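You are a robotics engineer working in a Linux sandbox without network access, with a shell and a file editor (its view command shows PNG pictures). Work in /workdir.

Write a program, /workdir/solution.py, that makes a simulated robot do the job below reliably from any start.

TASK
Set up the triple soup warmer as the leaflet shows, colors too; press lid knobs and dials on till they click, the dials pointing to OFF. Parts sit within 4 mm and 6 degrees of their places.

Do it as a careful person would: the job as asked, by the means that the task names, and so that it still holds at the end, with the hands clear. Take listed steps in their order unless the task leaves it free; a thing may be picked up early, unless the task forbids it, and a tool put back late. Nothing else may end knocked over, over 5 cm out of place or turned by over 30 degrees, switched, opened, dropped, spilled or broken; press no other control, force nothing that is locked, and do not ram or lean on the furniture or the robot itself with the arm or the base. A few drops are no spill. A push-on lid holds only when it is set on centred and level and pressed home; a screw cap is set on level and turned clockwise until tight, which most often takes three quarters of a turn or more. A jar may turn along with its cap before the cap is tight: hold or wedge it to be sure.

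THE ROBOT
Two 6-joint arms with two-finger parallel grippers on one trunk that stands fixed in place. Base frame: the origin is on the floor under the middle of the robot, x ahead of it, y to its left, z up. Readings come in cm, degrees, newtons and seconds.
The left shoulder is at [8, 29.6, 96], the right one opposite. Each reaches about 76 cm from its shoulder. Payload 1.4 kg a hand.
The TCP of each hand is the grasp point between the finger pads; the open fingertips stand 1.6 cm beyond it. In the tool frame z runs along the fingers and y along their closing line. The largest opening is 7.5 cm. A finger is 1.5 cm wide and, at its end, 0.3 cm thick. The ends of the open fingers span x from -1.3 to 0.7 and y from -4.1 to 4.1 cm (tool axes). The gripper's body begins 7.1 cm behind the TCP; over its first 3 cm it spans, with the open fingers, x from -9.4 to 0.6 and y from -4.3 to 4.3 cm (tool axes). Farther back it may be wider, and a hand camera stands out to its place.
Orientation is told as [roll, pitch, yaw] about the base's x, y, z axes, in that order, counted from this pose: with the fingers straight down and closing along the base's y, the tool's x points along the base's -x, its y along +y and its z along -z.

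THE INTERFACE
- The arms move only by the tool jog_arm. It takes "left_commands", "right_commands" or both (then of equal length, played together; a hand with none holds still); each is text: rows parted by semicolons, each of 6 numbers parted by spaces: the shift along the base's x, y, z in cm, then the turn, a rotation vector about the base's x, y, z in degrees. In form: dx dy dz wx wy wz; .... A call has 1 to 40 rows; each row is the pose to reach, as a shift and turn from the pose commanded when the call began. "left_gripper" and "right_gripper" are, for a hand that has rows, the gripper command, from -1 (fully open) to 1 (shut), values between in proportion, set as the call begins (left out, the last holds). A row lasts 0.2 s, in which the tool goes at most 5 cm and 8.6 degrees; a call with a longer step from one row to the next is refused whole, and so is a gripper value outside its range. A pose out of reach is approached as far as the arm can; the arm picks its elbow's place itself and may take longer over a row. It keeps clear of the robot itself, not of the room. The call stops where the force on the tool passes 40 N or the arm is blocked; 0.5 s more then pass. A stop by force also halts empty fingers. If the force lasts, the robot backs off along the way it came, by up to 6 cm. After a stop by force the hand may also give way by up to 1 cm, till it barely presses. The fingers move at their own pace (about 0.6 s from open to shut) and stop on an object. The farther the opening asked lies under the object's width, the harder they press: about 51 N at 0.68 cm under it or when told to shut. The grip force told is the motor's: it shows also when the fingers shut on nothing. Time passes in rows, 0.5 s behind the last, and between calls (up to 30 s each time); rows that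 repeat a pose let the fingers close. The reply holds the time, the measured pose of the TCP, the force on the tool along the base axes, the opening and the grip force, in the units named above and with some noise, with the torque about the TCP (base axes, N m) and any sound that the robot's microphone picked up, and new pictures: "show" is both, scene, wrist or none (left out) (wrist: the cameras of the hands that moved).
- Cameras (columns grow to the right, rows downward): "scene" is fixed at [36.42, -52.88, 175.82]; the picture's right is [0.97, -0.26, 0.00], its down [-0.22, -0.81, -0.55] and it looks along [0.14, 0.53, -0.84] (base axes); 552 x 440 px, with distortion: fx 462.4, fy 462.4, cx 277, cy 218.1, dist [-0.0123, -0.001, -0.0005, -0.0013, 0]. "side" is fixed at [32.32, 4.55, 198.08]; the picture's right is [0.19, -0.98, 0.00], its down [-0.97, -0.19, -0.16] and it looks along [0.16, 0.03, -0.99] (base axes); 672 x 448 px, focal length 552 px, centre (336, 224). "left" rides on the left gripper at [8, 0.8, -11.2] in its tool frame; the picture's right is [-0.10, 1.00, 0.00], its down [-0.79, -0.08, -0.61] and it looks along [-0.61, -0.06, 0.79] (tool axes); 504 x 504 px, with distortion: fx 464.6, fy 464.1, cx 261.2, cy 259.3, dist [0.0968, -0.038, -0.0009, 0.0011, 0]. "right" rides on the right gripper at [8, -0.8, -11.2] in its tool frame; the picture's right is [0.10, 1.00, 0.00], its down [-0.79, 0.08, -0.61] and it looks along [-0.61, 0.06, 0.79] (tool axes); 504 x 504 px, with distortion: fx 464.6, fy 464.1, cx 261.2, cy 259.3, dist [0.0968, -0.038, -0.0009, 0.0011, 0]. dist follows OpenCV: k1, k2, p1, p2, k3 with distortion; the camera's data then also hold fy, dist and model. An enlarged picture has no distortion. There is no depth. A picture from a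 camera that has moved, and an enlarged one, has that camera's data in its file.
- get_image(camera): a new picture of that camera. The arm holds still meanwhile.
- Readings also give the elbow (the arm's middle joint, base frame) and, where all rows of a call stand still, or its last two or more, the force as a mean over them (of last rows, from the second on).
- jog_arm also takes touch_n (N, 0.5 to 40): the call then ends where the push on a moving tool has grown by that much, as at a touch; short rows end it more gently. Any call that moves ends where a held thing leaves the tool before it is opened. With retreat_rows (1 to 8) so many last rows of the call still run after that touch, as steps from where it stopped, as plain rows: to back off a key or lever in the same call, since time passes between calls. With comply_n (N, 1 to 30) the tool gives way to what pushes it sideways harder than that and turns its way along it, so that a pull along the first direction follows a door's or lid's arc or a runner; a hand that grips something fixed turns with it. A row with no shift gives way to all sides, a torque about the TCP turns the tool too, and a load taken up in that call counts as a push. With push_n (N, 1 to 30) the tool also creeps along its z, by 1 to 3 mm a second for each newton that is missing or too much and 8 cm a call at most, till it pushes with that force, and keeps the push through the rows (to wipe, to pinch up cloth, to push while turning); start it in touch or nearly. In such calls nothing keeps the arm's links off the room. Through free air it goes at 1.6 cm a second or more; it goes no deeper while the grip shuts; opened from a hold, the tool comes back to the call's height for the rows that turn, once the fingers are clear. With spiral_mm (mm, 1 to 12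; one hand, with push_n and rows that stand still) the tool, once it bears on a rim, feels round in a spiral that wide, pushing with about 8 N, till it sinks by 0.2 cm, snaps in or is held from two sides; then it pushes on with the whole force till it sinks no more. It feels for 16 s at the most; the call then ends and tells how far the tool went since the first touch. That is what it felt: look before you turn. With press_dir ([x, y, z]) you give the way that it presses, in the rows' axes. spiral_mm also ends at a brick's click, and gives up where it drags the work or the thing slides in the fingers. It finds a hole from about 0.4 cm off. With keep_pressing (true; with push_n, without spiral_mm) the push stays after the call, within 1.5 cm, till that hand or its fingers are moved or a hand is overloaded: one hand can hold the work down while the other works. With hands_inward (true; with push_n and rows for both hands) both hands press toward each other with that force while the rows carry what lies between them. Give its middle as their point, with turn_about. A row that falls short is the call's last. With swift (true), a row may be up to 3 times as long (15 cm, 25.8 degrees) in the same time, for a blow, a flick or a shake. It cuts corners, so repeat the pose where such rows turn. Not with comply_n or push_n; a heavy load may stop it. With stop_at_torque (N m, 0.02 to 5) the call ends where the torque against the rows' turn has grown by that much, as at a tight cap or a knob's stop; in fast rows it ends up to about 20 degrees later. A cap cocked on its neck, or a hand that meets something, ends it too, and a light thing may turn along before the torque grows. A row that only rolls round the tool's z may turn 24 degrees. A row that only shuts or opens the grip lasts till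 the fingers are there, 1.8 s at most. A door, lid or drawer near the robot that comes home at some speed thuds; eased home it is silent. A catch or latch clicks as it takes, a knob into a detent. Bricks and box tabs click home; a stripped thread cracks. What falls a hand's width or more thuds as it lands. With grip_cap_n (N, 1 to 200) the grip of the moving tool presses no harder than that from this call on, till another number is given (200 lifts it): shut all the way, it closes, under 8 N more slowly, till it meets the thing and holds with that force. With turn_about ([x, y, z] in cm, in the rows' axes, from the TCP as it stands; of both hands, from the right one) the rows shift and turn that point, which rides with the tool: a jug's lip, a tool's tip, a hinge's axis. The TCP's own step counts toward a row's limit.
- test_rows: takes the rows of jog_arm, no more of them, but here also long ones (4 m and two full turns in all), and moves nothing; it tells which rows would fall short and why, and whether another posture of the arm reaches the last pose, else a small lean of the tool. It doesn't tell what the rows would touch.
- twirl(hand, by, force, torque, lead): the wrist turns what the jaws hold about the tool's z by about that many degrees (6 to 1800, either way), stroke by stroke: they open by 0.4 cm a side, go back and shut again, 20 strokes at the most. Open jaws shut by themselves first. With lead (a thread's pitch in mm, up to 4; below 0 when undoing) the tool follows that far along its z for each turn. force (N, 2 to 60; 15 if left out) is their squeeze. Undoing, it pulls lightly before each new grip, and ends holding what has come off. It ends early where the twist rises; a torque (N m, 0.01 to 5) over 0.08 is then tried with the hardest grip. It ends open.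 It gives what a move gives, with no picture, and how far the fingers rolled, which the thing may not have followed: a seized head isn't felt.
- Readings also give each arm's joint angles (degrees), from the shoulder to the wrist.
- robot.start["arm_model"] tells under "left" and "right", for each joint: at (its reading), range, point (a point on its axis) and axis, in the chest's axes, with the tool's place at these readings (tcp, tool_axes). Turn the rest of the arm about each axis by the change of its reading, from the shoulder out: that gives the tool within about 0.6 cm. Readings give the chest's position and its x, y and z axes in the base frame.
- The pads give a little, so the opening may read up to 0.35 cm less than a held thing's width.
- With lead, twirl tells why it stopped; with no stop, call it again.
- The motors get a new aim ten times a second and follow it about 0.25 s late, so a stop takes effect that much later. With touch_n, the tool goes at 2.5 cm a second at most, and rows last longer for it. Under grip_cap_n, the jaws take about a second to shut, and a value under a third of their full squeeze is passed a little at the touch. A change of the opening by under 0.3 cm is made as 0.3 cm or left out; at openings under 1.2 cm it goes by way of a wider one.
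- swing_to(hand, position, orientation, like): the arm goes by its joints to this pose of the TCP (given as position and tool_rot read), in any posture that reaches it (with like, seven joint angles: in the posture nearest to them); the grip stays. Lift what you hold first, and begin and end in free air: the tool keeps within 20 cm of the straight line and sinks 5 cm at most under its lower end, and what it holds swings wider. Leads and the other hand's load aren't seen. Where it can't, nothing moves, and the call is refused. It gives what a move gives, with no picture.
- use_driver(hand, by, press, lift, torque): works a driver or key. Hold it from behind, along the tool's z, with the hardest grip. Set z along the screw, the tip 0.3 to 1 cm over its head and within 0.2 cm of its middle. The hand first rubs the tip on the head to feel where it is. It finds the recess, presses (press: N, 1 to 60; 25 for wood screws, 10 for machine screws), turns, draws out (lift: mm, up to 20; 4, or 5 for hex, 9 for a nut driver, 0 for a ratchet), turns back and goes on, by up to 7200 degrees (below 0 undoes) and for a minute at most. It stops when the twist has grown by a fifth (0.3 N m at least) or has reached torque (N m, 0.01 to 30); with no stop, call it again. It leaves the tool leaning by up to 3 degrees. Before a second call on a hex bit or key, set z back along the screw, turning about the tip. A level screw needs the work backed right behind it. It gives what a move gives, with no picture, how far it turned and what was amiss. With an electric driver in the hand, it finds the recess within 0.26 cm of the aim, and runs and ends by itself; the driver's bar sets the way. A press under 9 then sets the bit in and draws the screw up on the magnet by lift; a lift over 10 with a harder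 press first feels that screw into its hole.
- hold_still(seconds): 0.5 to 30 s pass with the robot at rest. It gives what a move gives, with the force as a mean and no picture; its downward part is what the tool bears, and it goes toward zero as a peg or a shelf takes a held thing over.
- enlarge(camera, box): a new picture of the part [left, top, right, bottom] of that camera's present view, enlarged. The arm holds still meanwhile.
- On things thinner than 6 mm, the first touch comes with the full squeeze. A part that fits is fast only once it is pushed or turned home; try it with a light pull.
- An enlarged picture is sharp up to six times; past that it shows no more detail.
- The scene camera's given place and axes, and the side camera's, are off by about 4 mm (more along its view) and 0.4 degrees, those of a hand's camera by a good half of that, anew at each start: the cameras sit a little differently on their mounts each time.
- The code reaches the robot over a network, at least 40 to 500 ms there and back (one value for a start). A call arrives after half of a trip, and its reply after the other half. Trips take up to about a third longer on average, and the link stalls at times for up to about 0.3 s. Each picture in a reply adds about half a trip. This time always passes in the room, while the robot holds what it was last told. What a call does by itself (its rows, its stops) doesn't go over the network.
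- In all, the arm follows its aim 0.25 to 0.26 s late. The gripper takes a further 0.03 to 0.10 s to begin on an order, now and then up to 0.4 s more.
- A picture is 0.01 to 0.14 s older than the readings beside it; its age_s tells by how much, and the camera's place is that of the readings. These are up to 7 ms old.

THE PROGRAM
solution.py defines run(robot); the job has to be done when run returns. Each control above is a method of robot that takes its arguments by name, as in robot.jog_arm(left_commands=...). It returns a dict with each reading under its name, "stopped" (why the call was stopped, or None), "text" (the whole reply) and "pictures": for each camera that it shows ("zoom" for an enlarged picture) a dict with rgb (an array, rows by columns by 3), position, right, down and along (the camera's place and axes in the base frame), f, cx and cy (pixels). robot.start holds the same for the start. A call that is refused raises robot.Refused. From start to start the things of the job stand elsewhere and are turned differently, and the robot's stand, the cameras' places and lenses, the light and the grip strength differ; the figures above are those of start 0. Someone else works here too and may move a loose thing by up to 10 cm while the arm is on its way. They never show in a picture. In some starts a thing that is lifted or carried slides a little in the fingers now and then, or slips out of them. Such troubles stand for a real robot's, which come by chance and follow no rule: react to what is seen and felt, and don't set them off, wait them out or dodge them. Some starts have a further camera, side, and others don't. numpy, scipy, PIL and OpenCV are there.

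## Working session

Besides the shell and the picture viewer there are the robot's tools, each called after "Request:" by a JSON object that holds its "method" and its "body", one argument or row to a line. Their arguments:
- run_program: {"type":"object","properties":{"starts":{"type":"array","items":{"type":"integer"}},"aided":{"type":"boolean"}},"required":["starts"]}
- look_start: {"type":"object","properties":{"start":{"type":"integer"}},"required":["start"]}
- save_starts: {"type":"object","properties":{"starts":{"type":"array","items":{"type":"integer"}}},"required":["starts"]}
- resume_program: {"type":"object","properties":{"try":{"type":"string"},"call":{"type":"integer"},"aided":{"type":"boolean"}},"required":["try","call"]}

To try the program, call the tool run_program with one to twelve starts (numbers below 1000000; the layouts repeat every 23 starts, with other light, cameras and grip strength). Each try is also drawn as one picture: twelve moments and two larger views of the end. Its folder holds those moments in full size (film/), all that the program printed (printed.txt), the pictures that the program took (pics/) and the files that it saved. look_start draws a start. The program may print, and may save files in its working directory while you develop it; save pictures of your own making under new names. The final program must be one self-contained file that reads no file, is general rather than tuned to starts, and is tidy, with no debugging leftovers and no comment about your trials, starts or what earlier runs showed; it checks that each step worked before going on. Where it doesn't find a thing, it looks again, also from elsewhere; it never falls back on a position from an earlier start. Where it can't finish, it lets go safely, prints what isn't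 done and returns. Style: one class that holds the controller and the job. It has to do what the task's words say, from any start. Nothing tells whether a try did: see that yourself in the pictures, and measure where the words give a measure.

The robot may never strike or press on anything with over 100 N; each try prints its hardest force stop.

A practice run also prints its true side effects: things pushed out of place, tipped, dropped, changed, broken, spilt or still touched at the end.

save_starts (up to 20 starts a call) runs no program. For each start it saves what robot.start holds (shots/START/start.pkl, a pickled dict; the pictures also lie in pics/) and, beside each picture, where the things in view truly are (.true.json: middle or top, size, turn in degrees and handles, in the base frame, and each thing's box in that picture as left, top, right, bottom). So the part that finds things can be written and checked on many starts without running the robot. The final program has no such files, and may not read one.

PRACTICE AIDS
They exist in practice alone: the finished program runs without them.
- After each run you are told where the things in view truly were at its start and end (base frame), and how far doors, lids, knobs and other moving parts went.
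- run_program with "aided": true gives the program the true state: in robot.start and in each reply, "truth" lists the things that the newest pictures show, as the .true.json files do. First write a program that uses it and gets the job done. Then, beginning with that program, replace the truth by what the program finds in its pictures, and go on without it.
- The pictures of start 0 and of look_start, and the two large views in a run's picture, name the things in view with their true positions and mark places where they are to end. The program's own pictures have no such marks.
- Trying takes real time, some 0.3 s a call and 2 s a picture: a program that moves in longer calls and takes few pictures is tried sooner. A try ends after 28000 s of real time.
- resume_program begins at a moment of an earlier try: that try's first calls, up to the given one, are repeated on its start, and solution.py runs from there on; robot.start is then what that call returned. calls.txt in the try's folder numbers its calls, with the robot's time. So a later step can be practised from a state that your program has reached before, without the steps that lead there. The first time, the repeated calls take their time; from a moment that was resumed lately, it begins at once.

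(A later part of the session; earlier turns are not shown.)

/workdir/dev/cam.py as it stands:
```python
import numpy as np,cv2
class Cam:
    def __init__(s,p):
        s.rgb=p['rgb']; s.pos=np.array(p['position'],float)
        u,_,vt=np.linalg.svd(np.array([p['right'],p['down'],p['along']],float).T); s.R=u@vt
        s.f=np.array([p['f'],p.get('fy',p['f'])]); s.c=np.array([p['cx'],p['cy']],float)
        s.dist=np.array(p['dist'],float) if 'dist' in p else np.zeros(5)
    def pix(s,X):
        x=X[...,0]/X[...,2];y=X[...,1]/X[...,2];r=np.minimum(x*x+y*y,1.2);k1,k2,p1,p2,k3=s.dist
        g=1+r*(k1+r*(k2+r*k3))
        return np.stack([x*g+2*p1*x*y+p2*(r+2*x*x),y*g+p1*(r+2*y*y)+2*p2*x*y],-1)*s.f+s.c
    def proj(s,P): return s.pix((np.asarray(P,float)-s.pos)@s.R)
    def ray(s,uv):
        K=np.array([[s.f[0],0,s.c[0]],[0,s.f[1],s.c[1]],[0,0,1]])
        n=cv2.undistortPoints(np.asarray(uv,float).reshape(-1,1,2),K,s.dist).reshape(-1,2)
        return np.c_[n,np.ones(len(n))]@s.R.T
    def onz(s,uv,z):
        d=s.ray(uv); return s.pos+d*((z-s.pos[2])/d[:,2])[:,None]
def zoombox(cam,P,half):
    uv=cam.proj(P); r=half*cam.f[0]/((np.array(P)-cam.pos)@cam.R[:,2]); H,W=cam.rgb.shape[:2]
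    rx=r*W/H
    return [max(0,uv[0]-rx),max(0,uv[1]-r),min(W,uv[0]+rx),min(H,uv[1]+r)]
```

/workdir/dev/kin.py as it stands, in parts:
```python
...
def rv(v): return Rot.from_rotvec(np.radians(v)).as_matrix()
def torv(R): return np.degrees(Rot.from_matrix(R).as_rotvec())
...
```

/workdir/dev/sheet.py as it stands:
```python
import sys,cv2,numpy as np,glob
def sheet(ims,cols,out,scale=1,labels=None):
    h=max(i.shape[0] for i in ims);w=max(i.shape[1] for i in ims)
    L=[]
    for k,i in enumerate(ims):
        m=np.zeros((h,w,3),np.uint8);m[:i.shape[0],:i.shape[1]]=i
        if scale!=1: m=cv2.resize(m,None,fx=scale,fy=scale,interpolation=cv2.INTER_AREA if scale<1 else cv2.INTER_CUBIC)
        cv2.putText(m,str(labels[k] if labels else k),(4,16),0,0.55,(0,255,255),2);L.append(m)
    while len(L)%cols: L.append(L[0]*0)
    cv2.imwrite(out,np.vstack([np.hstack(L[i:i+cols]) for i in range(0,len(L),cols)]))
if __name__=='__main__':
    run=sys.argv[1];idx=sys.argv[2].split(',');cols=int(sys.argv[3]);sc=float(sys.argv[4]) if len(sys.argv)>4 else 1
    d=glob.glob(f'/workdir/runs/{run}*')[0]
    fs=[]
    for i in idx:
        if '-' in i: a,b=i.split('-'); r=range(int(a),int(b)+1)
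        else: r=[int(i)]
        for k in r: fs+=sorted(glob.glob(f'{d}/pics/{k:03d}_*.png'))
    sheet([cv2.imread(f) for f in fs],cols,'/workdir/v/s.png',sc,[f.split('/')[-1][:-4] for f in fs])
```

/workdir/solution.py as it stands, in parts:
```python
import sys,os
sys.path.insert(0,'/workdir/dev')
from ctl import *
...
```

View /workdir/v/s.png

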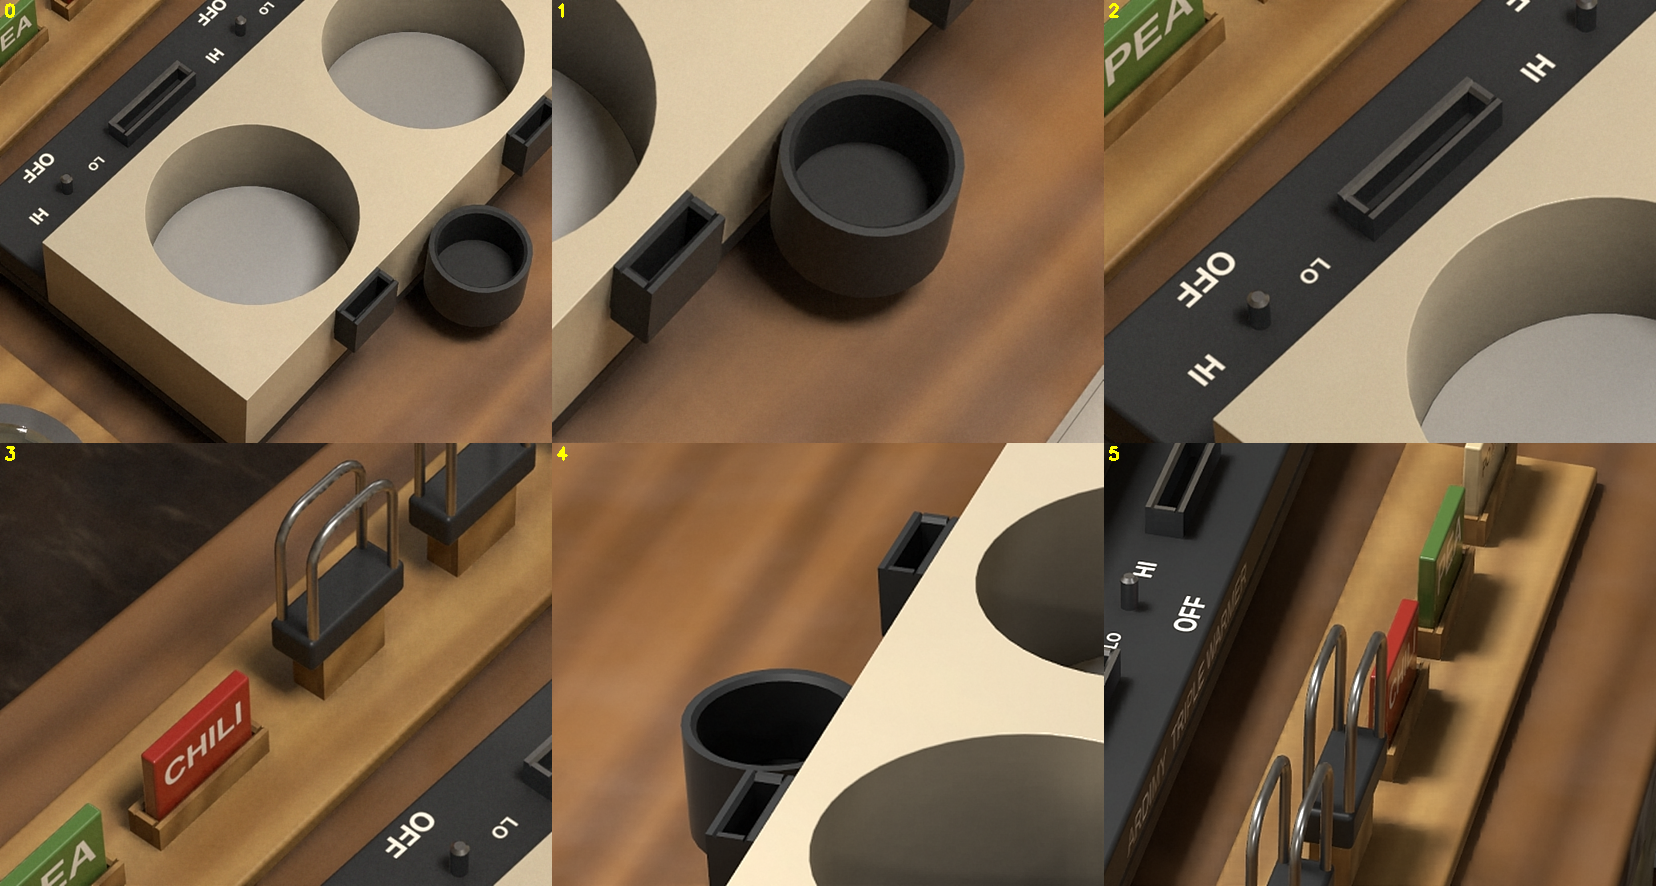

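View /workdir/v/s1.png

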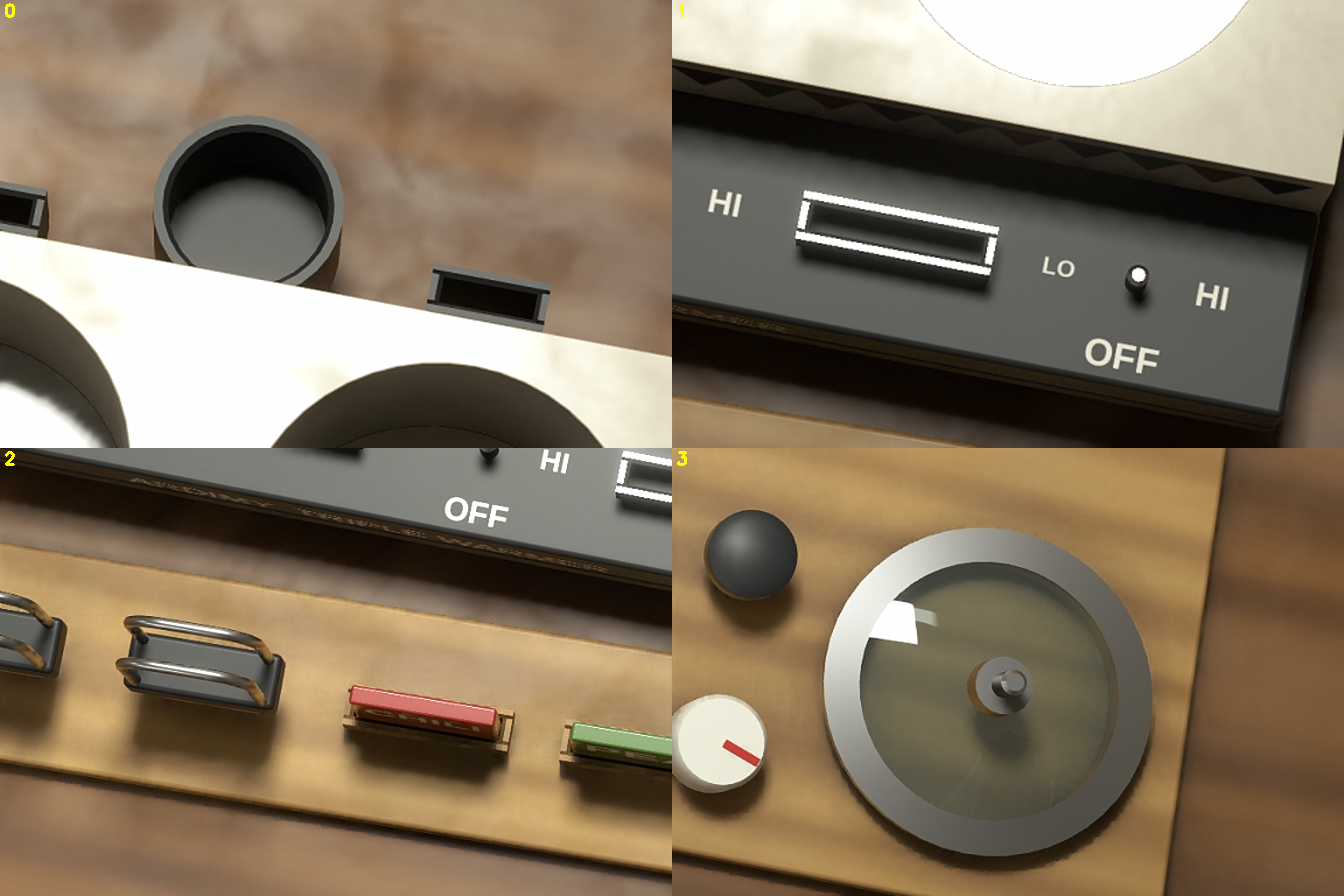

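```bash
cd /workdir; cat > dev/ortho.py <<'E'
import sys;sys.path.insert(0,'/workdir/dev')
from cam import *
import pickle
def plane(cam,o,ex,ey,xr,yr,ppc,grid=1):
    o,ex,ey=map(lambda v:np.array(v,float),(o,ex,ey))
    xs=np.arange(xr[0],xr[1],np.sign(xr[1]-xr[0])/ppc);ys=np.arange(yr[0],yr[1],np.sign(yr[1]-yr[0])/ppc)
    P=o+xs[None,:,None]*ex+ys[:,None,None]*ey
    uv=cam.proj(P).astype(np.float32)
    im=cv2.remap(cam.rgb,uv[...,0],uv[...,1],cv2.INTER_CUBIC)[:,:,::-1].copy()
    im=(255*(im/255.)**0.7).astype(np.uint8)
    ov=im.copy()
    for g in np.arange(np.ceil(min(xr)),max(xr),grid):
        i=int(round(abs(g-xr[0])*ppc)); cv2.line(ov,(i,0),(i,im.shape[0]),(255,255,0),1); 
    for g in np.arange(np.ceil(min(yr)),max(yr),grid):
        i=int(round(abs(g-yr[0])*ppc)); cv2.line(ov,(0,i),(im.shape[1],i),(255,255,0),1)
    im=cv2.addWeighted(im,.75,ov,.25,0)
    for g in np.arange(np.ceil(min(xr)),max(xr),grid):
        i=int(round(abs(g-xr[0])*ppc));cv2.putText(im,'%g'%g,(i-6,10),0,0.35,(0,255,255),1)
    for g in np.arange(np.ceil(min(yr)),max(yr),grid):
        i=int(round(abs(g-yr[0])*ppc));cv2.putText(im,'%g'%g,(0,i+4),0,0.35,(0,255,255),1)
    return im
E
python3 - <<'E'
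import sys;sys.path.insert(0,'dev')
from ortho import *
L=pickle.load(open('runs/005_start0/log.pkl','rb'))
c=Cam(L[12]['pic'])
a=plane(c,(64.3,18,81.2),(0,1,0),(1,0,0),(23,-23),(14,-8),28)
b=plane(c,(64.3,18,76.8),(0,1,0),(1,0,0),(23,-23),(-3,-14),28)
L=pickle.load(open('runs/005_start14/log.pkl','rb'))
c=Cam(L[1]['pic'])
d=plane(c,(64.3,18,76.8),(0,1,0),(1,0,0),(23,-23),(-3,-14),28)
cv2.imwrite('v/s.png',np.vstack([a,b,d]))
E
```

```text
(no output)
```

View /workdir/v/s.png

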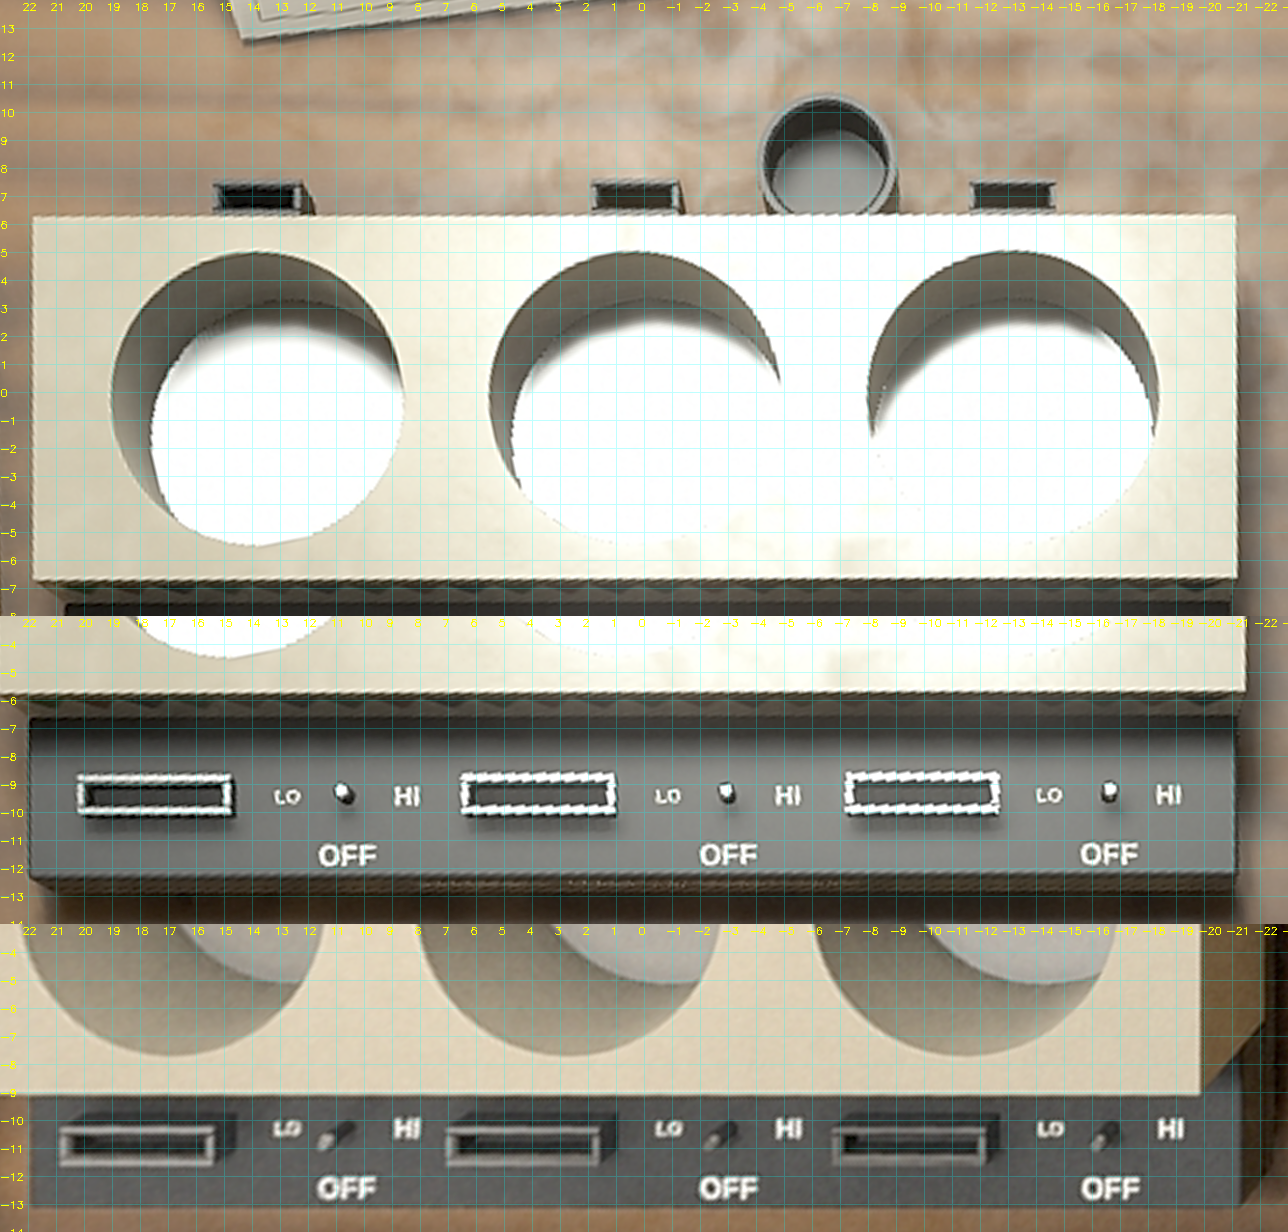

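```bash
cd /workdir; cat > dev/fit.py <<'E'
import numpy as np,cv2
from scipy.ndimage import map_coordinates
from kin import *
from cam import Cam
def T4(R=np.eye(3),p=(0,0,0)):
    T=np.eye(4);T[:3,:3]=R;T[:3,3]=p;return T
def inv(T): return T4(T[:3,:3].T,-T[:3,:3].T@T[:3,3])
def app(T,P): return P@T[:3,:3].T+T[:3,3]
def pose(x,y,z,yaw): return T4(rv([0,0,yaw]),(x,y,z))
class Shape:
    def __init__(s): s.lines=[];s.circles=[];s.cones=[];s.boxes=[];s.cyls=[];s.extra=[]
    def line(s,a,b,n=None,tag=''): s.lines.append((np.array(a,float),np.array(b,float),n or 8,tag))
    def rect(s,cx,cy,hx,hy,z,nx=3,ny=8,tag=''):
        for k in(-1,1):
            s.line((cx+k*hx,cy-hy,z),(cx+k*hx,cy+hy,z),ny,tag); s.line((cx-hx,cy+k*hy,z),(cx+hx,cy+k*hy,z),nx,tag)
    def posts(s,cx,cy,hx,hy,z0,z1,n=3,tag=''):
        for k in(-1,1):
            for j in(-1,1): s.line((cx+k*hx,cy+j*hy,z0),(cx+k*hx,cy+j*hy,z1),n,tag)
    def circle(s,cx,cy,z,r,n=36,tag=''): s.circles.append((np.array([cx,cy,z]),r,n,tag))
    def cone(s,cx,cy,r0,z0,r1,z1,n=5,tag=''): s.cones.append((cx,cy,r0,z0,r1,z1,n,tag))
    def box(s,cx,cy,hx,hy,z0,z1): s.boxes.append((np.array([cx-hx,cy-hy,z0]),np.array([cx+hx,cy+hy,z1])))
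    def cyl(s,cx,cy,r,z0,z1): s.cyls.append((cx,cy,r,z0,z1))
    def sample(s,eye):
        P=[];D=[];G=[]
        for a,b,n,g in s.lines:
            t=(np.arange(n)[:,None]+.5)/n*.9+.05;P.append(a+t*(b-a));D.append(np.tile((b-a)/np.linalg.norm(b-a),(n,1)));G+=[g]*n
        for c,r,n,g in s.circles:
            a=(np.arange(n)+.5)*2*np.pi/n;P.append(c+r*np.c_[np.cos(a),np.sin(a),0*a]);D.append(np.c_[-np.sin(a),np.cos(a),0*a]);G+=[g]*n
        for cx,cy,r0,z0,r1,z1,n,g in s.cones:
            d=eye[:2]-(cx,cy);re=r0+(r1-r0)*(eye[2]-z0)/(z1-z0);h=np.arccos(np.clip(re/np.linalg.norm(d),-1,1))
            for k in(-1,1):
                an=np.arctan2(d[1],d[0])+k*h;u=np.array([np.cos(an),np.sin(an)])
                a=np.r_[(cx,cy)+r0*u,z0];b=np.r_[(cx,cy)+r1*u,z1]
                t=(np.arange(n)[:,None]+.5)/n*.9+.05;P.append(a+t*(b-a));D.append(np.tile((b-a)/np.linalg.norm(b-a),(n,1)));G+=[g]*n
        for p,d,g in s.extra: P.append(p);D.append(d);G+=[g]*len(p)
        return np.vstack(P),np.vstack(D),np.array(G)
    def hides(s,P,eye,eps=0.04):
        d=eye-P;d=np.where(np.abs(d)<1e-9,1e-9,d);out=np.zeros(len(P),bool)
        for lo,hi in s.boxes:
            a=(lo+eps-P)/d;b=(hi-eps-P)/d
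            out|=np.maximum(np.minimum(a,b).max(1),0)<np.minimum(np.maximum(a,b).min(1),1)
        for cx,cy,r,z0,z1 in s.cyls:
            o=P[:,:2]-(cx,cy);A=(d[:,:2]**2).sum(1);B=(o*d[:,:2]).sum(1);q=B*B-A*((o*o).sum(1)-(r-eps)**2);w=np.sqrt(np.maximum(q,0))
            a=(z0+eps-P[:,2])/d[:,2];b=(z1-eps-P[:,2])/d[:,2]
            out|=(q>0)&(np.maximum(np.maximum((-B-w)/A,np.minimum(a,b)),0)<np.minimum(np.minimum((-B+w)/A,np.maximum(a,b)),1))
        return out
class View:
    def __init__(s,pic,mask=None):
        s.cam=Cam(pic);s.cam.c=s.cam.c-0.5;s.T=T4(s.cam.R,s.cam.pos);s.mask=mask
        s.im=cv2.GaussianBlur(np.sqrt(pic['rgb'].astype(np.float32)+6),(0,0),0.7);s.H,s.W=s.im.shape[:2]
    def proj(s,P,T=None): return s.cam.pix(app(inv(s.T if T is None else T),P))
    def inside(s,uv,m=3):
        ok=(uv[:,0]>m)&(uv[:,0]<s.W-1-m)&(uv[:,1]>m)&(uv[:,1]<s.H-1-m)
        if s.mask is not None:
            i=np.clip(uv,0,[s.W-1,s.H-1]).astype(int);ok&=~s.mask[i[:,1],i[:,0]]
        return ok
    def normals(s,P,D):
        uv=s.proj(P);t=s.proj(P+D*0.01)-uv;t/=np.linalg.norm(t,axis=1)[:,None]+1e-12
        return uv,np.c_[-t[:,1],t[:,0]]
    def search(s,uv,n,R,thr=0.12):
        o=np.arange(-R-2,R+2.01,.5);t=np.c_[n[:,1],-n[:,0]];pr=0
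        for k in(-2,-1,0,1,2):
            g=(uv[:,None]+o[None,:,None]*n[:,None]+k*t[:,None]).astype(np.float32)
            pr=pr+cv2.remap(s.im,g[...,0],g[...,1],cv2.INTER_CUBIC,borderMode=cv2.BORDER_REPLICATE)/5
        g=np.linalg.norm(pr[:,2:]-pr[:,:-2],axis=2);o=o[1:-1]
        a,b,c=g[:,:-2],g[:,1:-1],g[:,2:];pk=(b>a)&(b>=c)&(b>thr)
        off=o[1:-1]+.25*(a-c)/np.minimum(a-2*b+c,-1e-6)
        sc=np.where(pk,np.minimum(b,1.5)**.5*np.exp(-.5*(off/(R*.6))**2),0);j=sc.argmax(1);i=np.arange(len(uv))
        return off[i,j],np.where(sc[i,j]>0,b[i,j],0)
    def shift(s,uv,n,R,blur=2):
        gx=cv2.Sobel(s.im,cv2.CV_32F,1,0)/8;gy=cv2.Sobel(s.im,cv2.CV_32F,0,1)/8
        ang=np.round(np.arctan2(n[:,1],n[:,0])/np.pi*12).astype(int)%12;S=np.zeros((2*R+1,2*R+1),np.float32)
        for k in np.unique(ang):
            c,si=np.cos(k*np.pi/12),np.sin(k*np.pi/12)
            m=np.clip(np.linalg.norm(gx*c+gy*si,axis=2)-1.5*np.linalg.norm(gy*c-gx*si,axis=2),0,.6)
            if s.mask is not None: m[s.mask]=0
            m=np.pad(cv2.GaussianBlur(cv2.dilate(m.astype(np.float32),np.ones((2*blur-1,)*2)),(0,0),blur),R)
            for u,v in np.round(uv[ang==k]).astype(int): S+=m[v:v+2*R+1,u:u+2*R+1]
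        v,u=np.unravel_index(S.argmax(),S.shape);return np.array([u-R,v-R]),S.max()/len(uv)
def visible(view,objs,k,T=None):
    sh,To=objs[k];eye=view.T[:3,3]
    P,D,G=sh.sample(app(inv(To),eye));Pw=app(To,P);Dw=D@To[:3,:3].T
    ok=app(inv(view.T),Pw)[:,2]>2
    X=app(inv(view.T),Pw);ok&=np.hypot(X[:,0],X[:,1])<X[:,2]
    ok&=view.inside(view.proj(Pw))
    for s2,T2 in objs: ok&=~s2.hides(app(inv(T2),Pw),app(inv(T2),eye))
    return Pw,Dw,G,ok
def nudge(T,x,c):
    R=rv(x[3:]);return T4(R@T[:3,:3],R@(T[:3,3]-c)+c+x[:3])
def fitcam(view,objs,sig=(1,1,1,3,3,3),coarse=0,Rs=(12,8,5,3,2,2)):
    T0=view.T.copy();x=np.zeros(6);c=T0[:3,3];sig=np.array(sig,float)
    def gather():
        L=[visible(view,objs,k) for k in range(len(objs))]
        return np.vstack([l[0][l[3]] for l in L]),np.vstack([l[1][l[3]] for l in L])
    if coarse:
        best=None
        for roll in(-4,-2,0,2,4) if coarse>45 and view.cam.f[0]<600 else (0,):
            view.T=T0@T4(rv([0,0,roll]));P,D=gather()
            if len(P)<10: continue
            uv,n=view.normals(P,D);d,sc=view.shift(uv,n,coarse,3)
            if best is None or sc>best[0]: best=(sc,view.T@T4(rv(np.degrees([d[1],-d[0],0])/view.cam.f[0])))
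        if best: view.T=best[1];x[3:]=torv(view.T[:3,:3]@T0[:3,:3].T)
    for R in Rs:
      for _ in range(2):
        P,D=gather()
        if len(P)<10: return None
        uv,n=view.normals(P,D);off,st=view.search(uv,n,R);tg=uv+off[:,None]*n
        for it in range(4):
            f=lambda x:((view.proj(P,nudge(T0,x,c))-tg)*n).sum(1)
            r=f(x);Jm=np.stack([(f(x+np.eye(6)[i]*1e-3)-r)/1e-3 for i in range(6)],1)
            w=(st>0)/(1+(r/(R*.25))**2)**2/ (max(R*.25,1))**2
            x=x-np.linalg.solve(Jm.T@(Jm*w[:,None])+np.diag(1/sig**2),Jm.T@(w*r)+x/sig**2)
        view.T=nudge(T0,x,c)
    return ((st>0)&(np.abs(r)<1)).mean(),len(P),x
def draw(view,objs,sc=1,gamma=.7,box=None):
    im=(255*(view.cam.rgb[:,:,::-1]/255.)**gamma).astype(np.uint8)
    im=cv2.resize(im,None,fx=sc,fy=sc,interpolation=cv2.INTER_CUBIC)
    for k in range(len(objs)):
        P,D,G,ok=visible(view,objs,k)
        if not ok.any(): continue
        uv,n=view.normals(P[ok],D[ok]);off,st=view.search(uv,n,2)
        for u,nn,o,s_ in zip(uv,n,off,st):
            t=np.array([nn[1],-nn[0]])*2;a=((u+.5)*sc-.5-t)*16;b=((u+.5)*sc-.5+t)*16
            cv2.line(im,tuple(a.astype(int)),tuple(b.astype(int)),(0,255,0) if s_>0 and abs(o)<1 else (255,0,255),1,cv2.LINE_AA,4)
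    return im
def handmask(h):
    m=np.zeros((504,504),np.uint8)
    L=np.array([[0,315],[90,250],[130,200],[150,205],[160,250],[155,504],[0,504]]);Rr=np.array([[380,182],[402,182],[440,235],[504,280],[504,504],[270,504],[270,425],[405,425],[378,250]])
    if h=='right':
        L=np.array([[0,290],[95,235],[135,178],[157,180],[155,250],[128,398],[270,408],[270,470],[375,470],[370,230],[382,198],[402,198],[440,260],[504,320],[504,504],[0,504]]);cv2.fillPoly(m,[L],1)
    else: cv2.fillPoly(m,[L,Rr],1)
    m[490:]=1
    return m>0
def bundle(views,make,g,free,sigs,iters=4,R=3,gsig=0.5):
    """views: list of (View); make(g,view)->objs"""
    T0=[v.T0 for v in views];ng=len(free)
    for it in range(iters):
        H=np.zeros((ng+6*len(views),)*2);b=np.zeros(len(H));tot=0;good=0;rs=[];gs=[]
        for vi,v in enumerate(views):
            objs=make(g,v);L=[visible(v,objs,k) for k in range(len(objs))];ok=np.concatenate([l[3] for l in L])
            if ok.sum()<5: H[ng+6*vi:ng+6*vi+6,ng+6*vi:ng+6*vi+6]+=np.eye(6);continue
            P=np.vstack([l[0] for l in L])[ok];D=np.vstack([l[1] for l in L])[ok]
            uv,n=v.normals(P,D);off,st=v.search(uv,n,R);r=-off
            def pts(g): return np.vstack([app(To,sh.sample(app(inv(To),v.T[:3,3]))[0]) for sh,To in make(g,v)])[ok]
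            Jm=[((v.proj(pts({**g,k:g[k]+1e-3}))-uv)*n).sum(1)/1e-3 for k in free]
            c=v.T[:3,3]
            Jm+=[((v.proj(P,nudge(v.T,np.eye(6)[i]*1e-3,c))-uv)*n).sum(1)/1e-3 for i in range(6)]
            Jm=np.array(Jm).T;w=(st>0)/(1+(r/(R*.3))**2)**2*np.minimum(st/.4,1)
            idx=np.r_[np.arange(ng),ng+6*vi+np.arange(6)]
            H[np.ix_(idx,idx)]+=Jm.T@(Jm*w[:,None]);b[idx]+=Jm.T@(w*r)
            x=np.r_[v.T[:3,3]-v.T0[:3,3],torv(v.T[:3,:3]@v.T0[:3,:3].T)];s=1/np.array(v.sig)**2
            H[idx[ng:],idx[ng:]]+=s;b[idx[ng:]]+=s*x
            tot+=len(r);good+=((st>0)&(np.abs(r)<1)).sum()
        H[np.arange(ng),np.arange(ng)]+=1/gsig**2
        C=np.linalg.inv(H);dx=-C@b
        for i,k in enumerate(free): g[k]+=dx[i]
        for vi,v in enumerate(views): v.T=nudge(v.T,dx[ng+6*vi:ng+6*vi+6],v.T[:3,3])
    print('inl %.2f'%(good/tot),' '.join(f'{k}={g[k]:.3f}({np.sqrt(C[i,i])*100:.0f})' for i,k in enumerate(free)))
E
cat > dev/geo_base.py <<'E'
import sys;sys.path.insert(0,'/workdir/dev')
from fit import *
from sheet import sheet
import pickle
def base(g):
    s=Shape();hx=g['hx'];H=g['H'];zl=g['zl']
    s.rect(0,0,hx,21.5,H,14,44);s.box(0,0,hx,21.5,0,H);s.posts(0,0,hx,21.5,zl,H,5)
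    xf=g['xf'];s.box((xf-hx)/2,0,(-hx-xf)/2,21.5,0,zl)
    s.line((xf,-21.2,zl-.1),(xf,21.2,zl-.1),30)
    for i in(-1,0,1):
        y=i*g['pitch']
        s.circle(0,y,H,g['rw'],48)
        cx,cy=g['sx'],y+g['sy'];s.rect(cx,cy,g['sox'],g['soy'],g['sz'],3,10);s.rect(cx,cy,g['six'],g['siy'],g['sz'],2,10);s.box(cx,cy,g['sox'],g['soy'],zl,g['sz']);s.posts(cx,cy,g['sox'],g['soy'],zl,g['sz'],2);s.rect(cx,cy,g['sox'],g['soy'],zl,2,6)
        cx,cy=g['px'],y+g['py'];s.cone(cx,cy,g['pr'],zl,g['pr'],g['pz']-.15,4);s.circle(cx,cy,g['pz'],g['pr2'],10)
        cx=g['kx'];s.rect(cx,y,g['kox'],g['koy'],g['kz'],3,8);s.rect(cx,y,g['kix'],g['kiy'],g['kz'],2,8);s.box(cx,y,g['kox'],g['koy'],g['kz0'],g['kz']);s.posts(cx,y,g['kox'],g['koy'],g['kz0'],g['kz'],4);s.rect(cx,y,g['kox'],g['koy'],g['kz0'],3,6)
    cx,cy=g['cx'],g['cy'];s.circle(cx,cy,g['cz'],g['cro'],36);s.circle(cx,cy,g['cz'],g['cri'],36);s.cone(cx,cy,g['cro'],g['cz0'],g['cro'],g['cz'],5);s.circle(cx,cy,g['cz0'],g['cro'],24);s.cyl(cx,cy,g['cro'],g['cz0'],g['cz'])
    return s
g=dict(hx=6.5,H=7.2,zl=2.6,xf=-12,pitch=13.5,rw=5.25,sx=-9.3,sy=3.4,sox=.7,soy=2.7,six=.45,siy=2.45,sz=3.8,px=-9.3,py=-3.3,pr=.3,pr2=.18,pz=3.8,kx=7.2,kox=.65,koy=1.55,kix=.4,kiy=1.3,kz=6.8,kz0=4.3,cx=9.0,cy=-6.75,cz=5.5,cro=2.5,cri=2.2,cz0=2.3)
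TB=pose(64.3,18,74,0)
if __name__=='__main__':
    V=[]
    for r in('005_start0','005_start14','005_start15'):
        L=pickle.load(open(f'runs/{r}/log.pkl','rb'))
        for o in(0,11):
            for i in(1,2,3,4,5):
                v=View(L[o+i]['pic']);v.T0=v.T.copy();v.sig=(.5,.5,.5,.5,.5,.5)
                if i>1: v.T=V[-1].T.copy()
                print(r,o,i,fitcam(v,[(base(g),TB)],sig=(.5,)*6 if i==1 else (.01,)*6,coarse=25 if i==1 else 0)[:2],end=';')
                V.append(v)
    mk=lambda g,v:[(base(g),TB)]
    free=[k for k in g if k not in('H',)]
    for R in(10,6,4,2.5): bundle(V,mk,g,free,None,R=R,iters=3)
    pickle.dump((g,[v.T for v in V]),open('dev/gb.pkl','wb'))
    sheet([draw(V[i],mk(g,0)) for i in(13,14,23,24,8,9)],3,'v/s.png')
E
time python3 dev/geo_base.py
```

```text
005_start0 0 1 (np.float64(0.7720488466757124), 737);005_start0 0 2 (np.float64(0.643652561247216), 449);005_start0 0 3 (np.float64(0.6168478260869565), 368);005_start0 0 4 (np.float64(0.33986928104575165), 153);005_start0 0 5 (np.float64(0.484375), 128);005_start0 11 1 (np.float64(0.8729729729729729), 740);005_start0 11 2 (np.float64(0.7677725118483413), 422);005_start0 11 3 (np.float64(0.8318840579710145), 345);005_start0 11 4 (np.float64(0.6420454545454546), 176);005_start0 11 5 (np.float64(0.6287878787878788), 132);005_start14 0 1 (np.float64(0.6878824969400245), 817);005_start14 0 2 (np.float64(0.5686695278969958), 466);005_start14 0 3 (np.float64(0.6742424242424242), 396);005_start14 0 4 (np.float64(0.413265306122449), 196);005_start14 0 5 (np.float64(0.375886524822695), 141);005_start14 11 1 (np.float64(0.8656716417910447), 737);005_start14 11 2 (np.float64(0.8232189973614775), 379);005_start14 11 3 (np.float64(0.8100890207715133), 337);005_start14 11 4 (np.float64(0.655367231638418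), 177);005_start14 11 5 (np.float64(0.5952380952380952), 126);005_start15 0 1 (np.float64(0.8184319119669876), 727);005_start15 0 2 (np.float64(0.6280623608017817), 449);005_start15 0 3 (np.float64(0.675), 480);005_start15 0 4 (np.float64(0.5707070707070707), 198);005_start15 0 5 (np.float64(0.5144927536231884), 138);005_start15 11 1 (np.float64(0.6735253772290809), 729);005_start15 11 2 (np.float64(0.6337349397590362), 415);005_start15 11 3 (np.float64(0.5732323232323232), 396);005_start15 11 4 (np.float64(0.6257309941520468), 171);005_start15 11 5 (np.float64(0.46153846153846156), 130);inl 0.71 hx=6.498(0) zl=2.666(2) xf=-11.964(1) pitch=13.507(0) rw=5.219(0) sx=-9.272(0) sy=3.379(0) sox=0.676(0) soy=2.671(0) six=0.446(0) siy=2.516(1) sz=3.841(1) px=-9.303(1) py=-3.336(0) pr=0.271(0) pr2=0.209(0) pz=3.779(1) kx=7.166(0) kox=0.602(0) koy=1.537(0) kix=0.403(0) kiy=1.335(0) kz=6.956(1) kz0=4.463(2) cx=9.016(0) cy=-6.764(0) cz=5.400(1) cro=2.533(0) cri=2.272(0) cz0=2.000(2)
inl 0.79 hx=6.498(0) zl=2.701(2) xf=-11.978(1) pitch=13.504(0) rw=5.219(0) sx=-9.272(0) sy=3.382(0) sox=0.681(0) soy=2.660(0) six=0.456(0) siy=2.530(1) sz=3.845(1) px=-9.316(1) py=-3.360(0) pr=0.270(0) pr2=0.236(0) pz=3.785(1) kx=7.173(0) kox=0.584(0) koy=1.552(0) kix=0.378(0) kiy=1.333(0) kz=6.997(1) kz0=4.471(2) cx=9.039(0) cy=-6.762(0) cz=5.351(1) cro=2.545(0) cri=2.287(0) cz0=2.046(2)
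inl 0.82 hx=6.498(0) zl=2.741(2) xf=-12.002(1) pitch=13.503(0) rw=5.218(0) sx=-9.278(0) sy=3.382(1) sox=0.685(0) soy=2.659(0) six=0.466(0) siy=2.533(1) sz=3.851(1) px=-9.337(1) py=-3.375(1) pr=0.269(0) pr2=0.260(0) pz=3.767(1) kx=7.171(0) kox=0.581(0) koy=1.564(0) kix=0.379(0) kiy=1.330(1) kz=7.001(1) kz0=4.495(2) cx=9.045(0) cy=-6.754(0) cz=5.324(1) cro=2.546(0) cri=2.286(0) cz0=2.024(2)
inl 0.82 hx=6.497(0) zl=2.758(2) xf=-12.012(1) pitch=13.503(0) rw=5.216(0) sx=-9.286(0) sy=3.387(1) sox=0.684(0) soy=2.660(1) six=0.470(0) siy=2.538(1) sz=3.855(1) px=-9.356(1) py=-3.385(1) pr=0.267(0) pr2=0.280(1) pz=3.748(2) kx=7.168(0) kox=0.578(0) koy=1.570(0) kix=0.383(0) kiy=1.333(1) kz=7.001(1) kz0=4.524(2) cx=9.047(1) cy=-6.748(0) cz=5.307(1) cro=2.546(0) cri=2.286(0) cz0=2.010(2)
real	1m35.047s
user	1m48.398s
sys	0m2.544s
```

View /workdir/v/s.png

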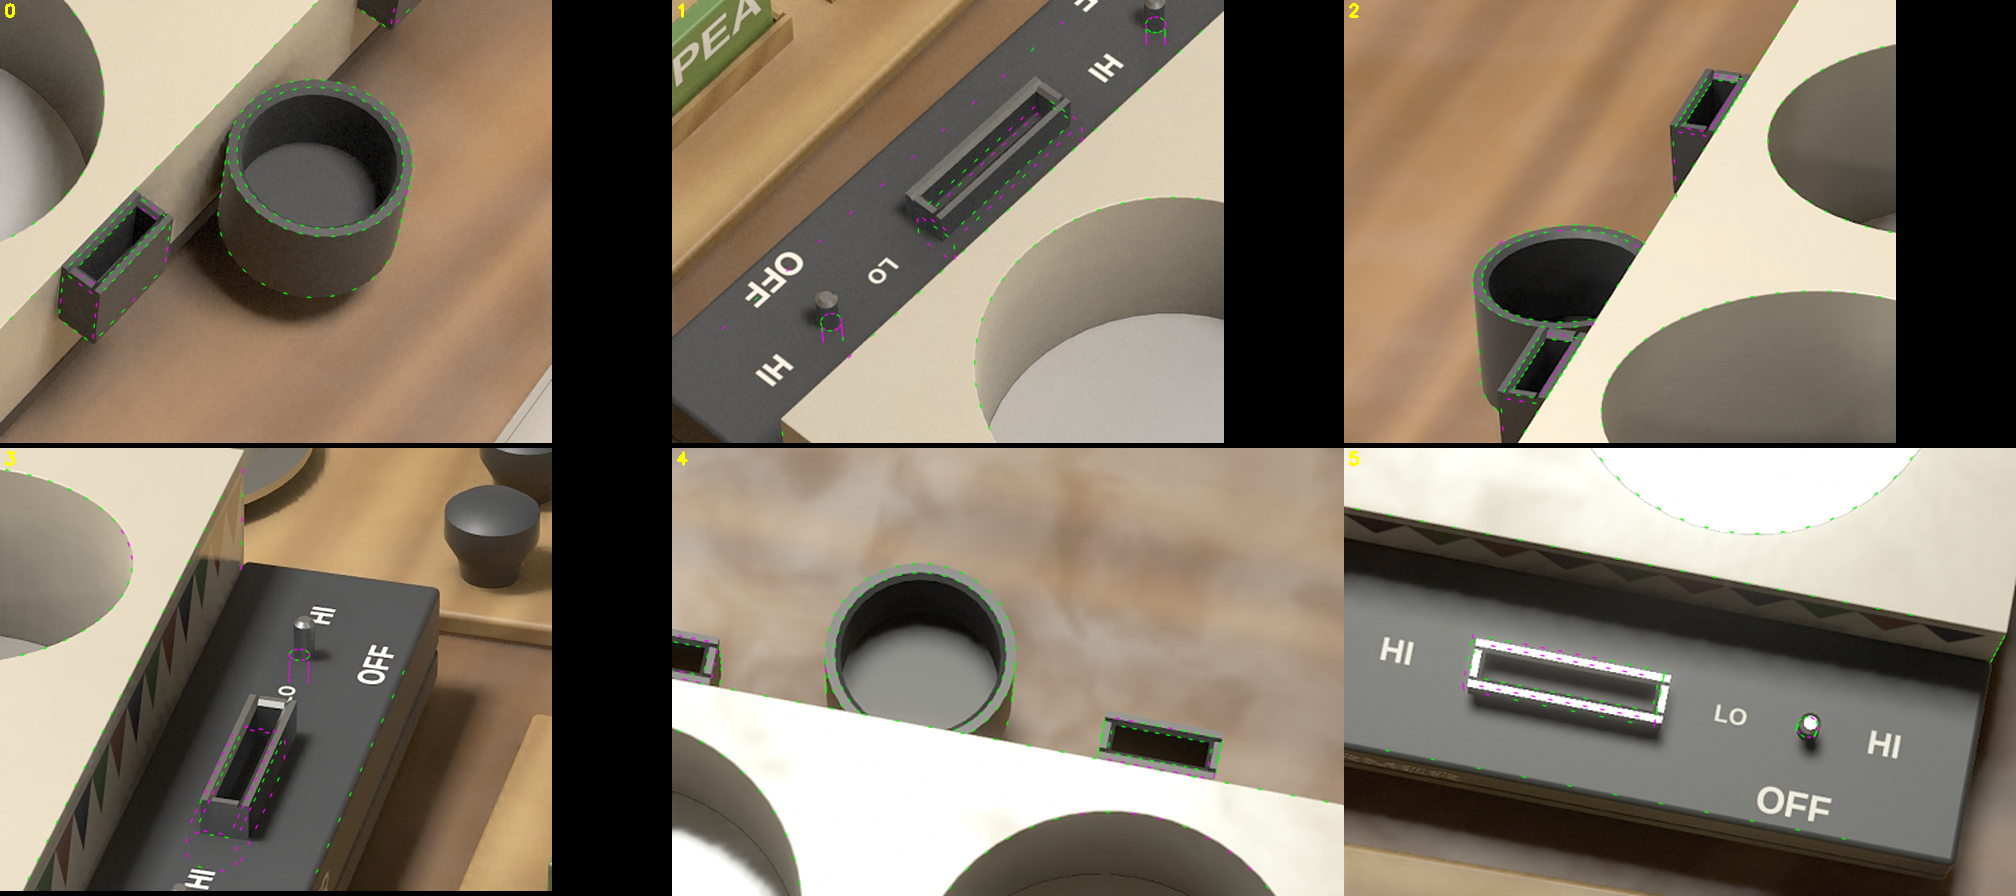

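```bash
cd /workdir; python3 - <<'E'
s=open('dev/fit.py').read()
a=s.index('def bundle(')
s=s[:a]+'''def bundle(views,make,g,free,iters=4,R=3,gsig=0.5,quiet=False):
    ng=len(free);grps=list(dict.fromkeys(getattr(v,'grp',id(v)) for v in views))
    for it in range(iters):
        H=np.zeros((ng+6*len(grps),)*2);b=np.zeros(len(H));tot=0;good=0;done=set();cache={}
        def mk(k,v):
            key=(k,getattr(v,'scene',0))
            if key not in cache: cache[key]=make(g if k is None else {**g,k:g[k]+1e-3},v)
            return cache[key]
        pc={}
        for v in views:
            vi=grps.index(getattr(v,'grp',id(v)));idx=np.r_[np.arange(ng),ng+6*vi+np.arange(6)]
            if vi not in done:
                done.add(vi);x=np.r_[v.T[:3,3]-v.T0[:3,3],torv(v.T[:3,:3]@v.T0[:3,:3].T)];s=1/np.array(v.sig)**2
                H[idx[ng:],idx[ng:]]+=s;b[idx[ng:]]+=s*x
            objs=mk(None,v);L=[visible(v,objs,k) for k in range(len(objs))];ok=np.concatenate([l[3] for l in L])
            if ok.sum()<5: continue
            P=np.vstack([l[0] for l in L])[ok];D=np.vstack([l[1] for l in L])[ok]
            uv,n=v.normals(P,D);off,st=v.search(uv,n,R);r=-off
            def pts(k):
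                if (k,vi) not in pc: pc[k,vi]=np.vstack([app(To,sh.sample(app(inv(To),v.T[:3,3]))[0]) for sh,To in mk(k,v)])
                return pc[k,vi][ok]
            Jm=[((v.proj(pts(k))-uv)*n).sum(1)/1e-3 for k in free]
            c=v.T[:3,3]
            Jm+=[((v.proj(P,nudge(v.T,np.eye(6)[i]*1e-3,c))-uv)*n).sum(1)/1e-3 for i in range(6)]
            Jm=np.array(Jm).T;w=(st>0)/(1+(r/(R*.3))**2)**2*np.minimum(st/.4,1)
            H[np.ix_(idx,idx)]+=Jm.T@(Jm*w[:,None]);b[idx]+=Jm.T@(w*r)
            tot+=len(r);good+=((st>0)&(np.abs(r)<1)).sum()
        H[np.arange(ng),np.arange(ng)]+=1/gsig**2
        C=np.linalg.inv(H);dx=-C@b
        for i,k in enumerate(free): g[k]+=dx[i]
        for v in views:
            vi=grps.index(getattr(v,'grp',id(v)));v.T=nudge(v.T,dx[ng+6*vi:ng+6*vi+6],v.T[:3,3])
    if not quiet: print('inl %.2f'%(good/tot),' '.join(f'{k}={g[k]:.3f}' for i,k in enumerate(free)))
'''
open('dev/fit.py','w').write(s)
s=open('dev/geo_base.py').read()
a=s.index('g=dict(');b=s.index('TB=')
s=s[:a]+'g=dict(hx=6.5,H=7.2,zl=3.6,xf=-12.1,pitch=13.5,rw=5.22,sx=-9.5,sy=3.4,sox=.68,soy=2.68,six=.42,siy=2.42,sz=4.6,px=-9.5,py=-3.4,pr=.3,pr2=.18,pz=4.9,kx=7.17,kox=.58,koy=1.56,kix=.35,kiy=1.33,kz=7.0,kz0=4.5,cx=9.05,cy=-6.75,cz=5.3,cro=2.55,cri=2.28,cz0=2.0)\n'+s[b:]
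s=s.replace("v.T0=v.T.copy();","v.T0=v.T.copy();v.grp=(r,o);").replace("print(r,o,i,fitcam(v,[(base(g),TB)],sig=(.5,)*6 if i==1 else (.01,)*6,coarse=25 if i==1 else 0)[:2],end=';')","if i==1: fitcam(v,[(base(g),TB)],sig=(.5,)*6,coarse=25)").replace("free,None,R=R,iters=3)","free,R=R,iters=4,quiet=R>4)").replace("(13,14,23,24,8,9)],3,'v/s.png'","(14,24,9)],3,'v/s.png'")
open('dev/geo_base.py','w').write(s)
E
time python3 dev/geo_base.py
```

```text
inl 0.90 hx=6.493 zl=3.690 xf=-12.239 pitch=13.505 rw=5.215 sx=-9.506 sy=3.312 sox=0.679 soy=2.571 six=0.461 siy=2.569 sz=4.733 px=-9.407 py=-3.398 pr=0.298 pr2=0.183 pz=4.824 kx=7.151 kox=0.627 koy=1.567 kix=0.351 kiy=1.363 kz=7.111 kz0=4.501 cx=9.037 cy=-6.762 cz=5.325 cro=2.546 cri=2.286 cz0=2.036
inl 0.91 hx=6.494 zl=3.675 xf=-12.247 pitch=13.504 rw=5.215 sx=-9.507 sy=3.312 sox=0.679 soy=2.571 six=0.463 siy=2.569 sz=4.733 px=-9.408 py=-3.399 pr=0.299 pr2=0.182 pz=4.825 kx=7.155 kox=0.637 koy=1.564 kix=0.349 kiy=1.367 kz=7.118 kz0=4.505 cx=9.040 cy=-6.760 cz=5.325 cro=2.546 cri=2.286 cz0=2.033
real	0m35.346s
user	0m46.224s
sys	0m2.026s
```

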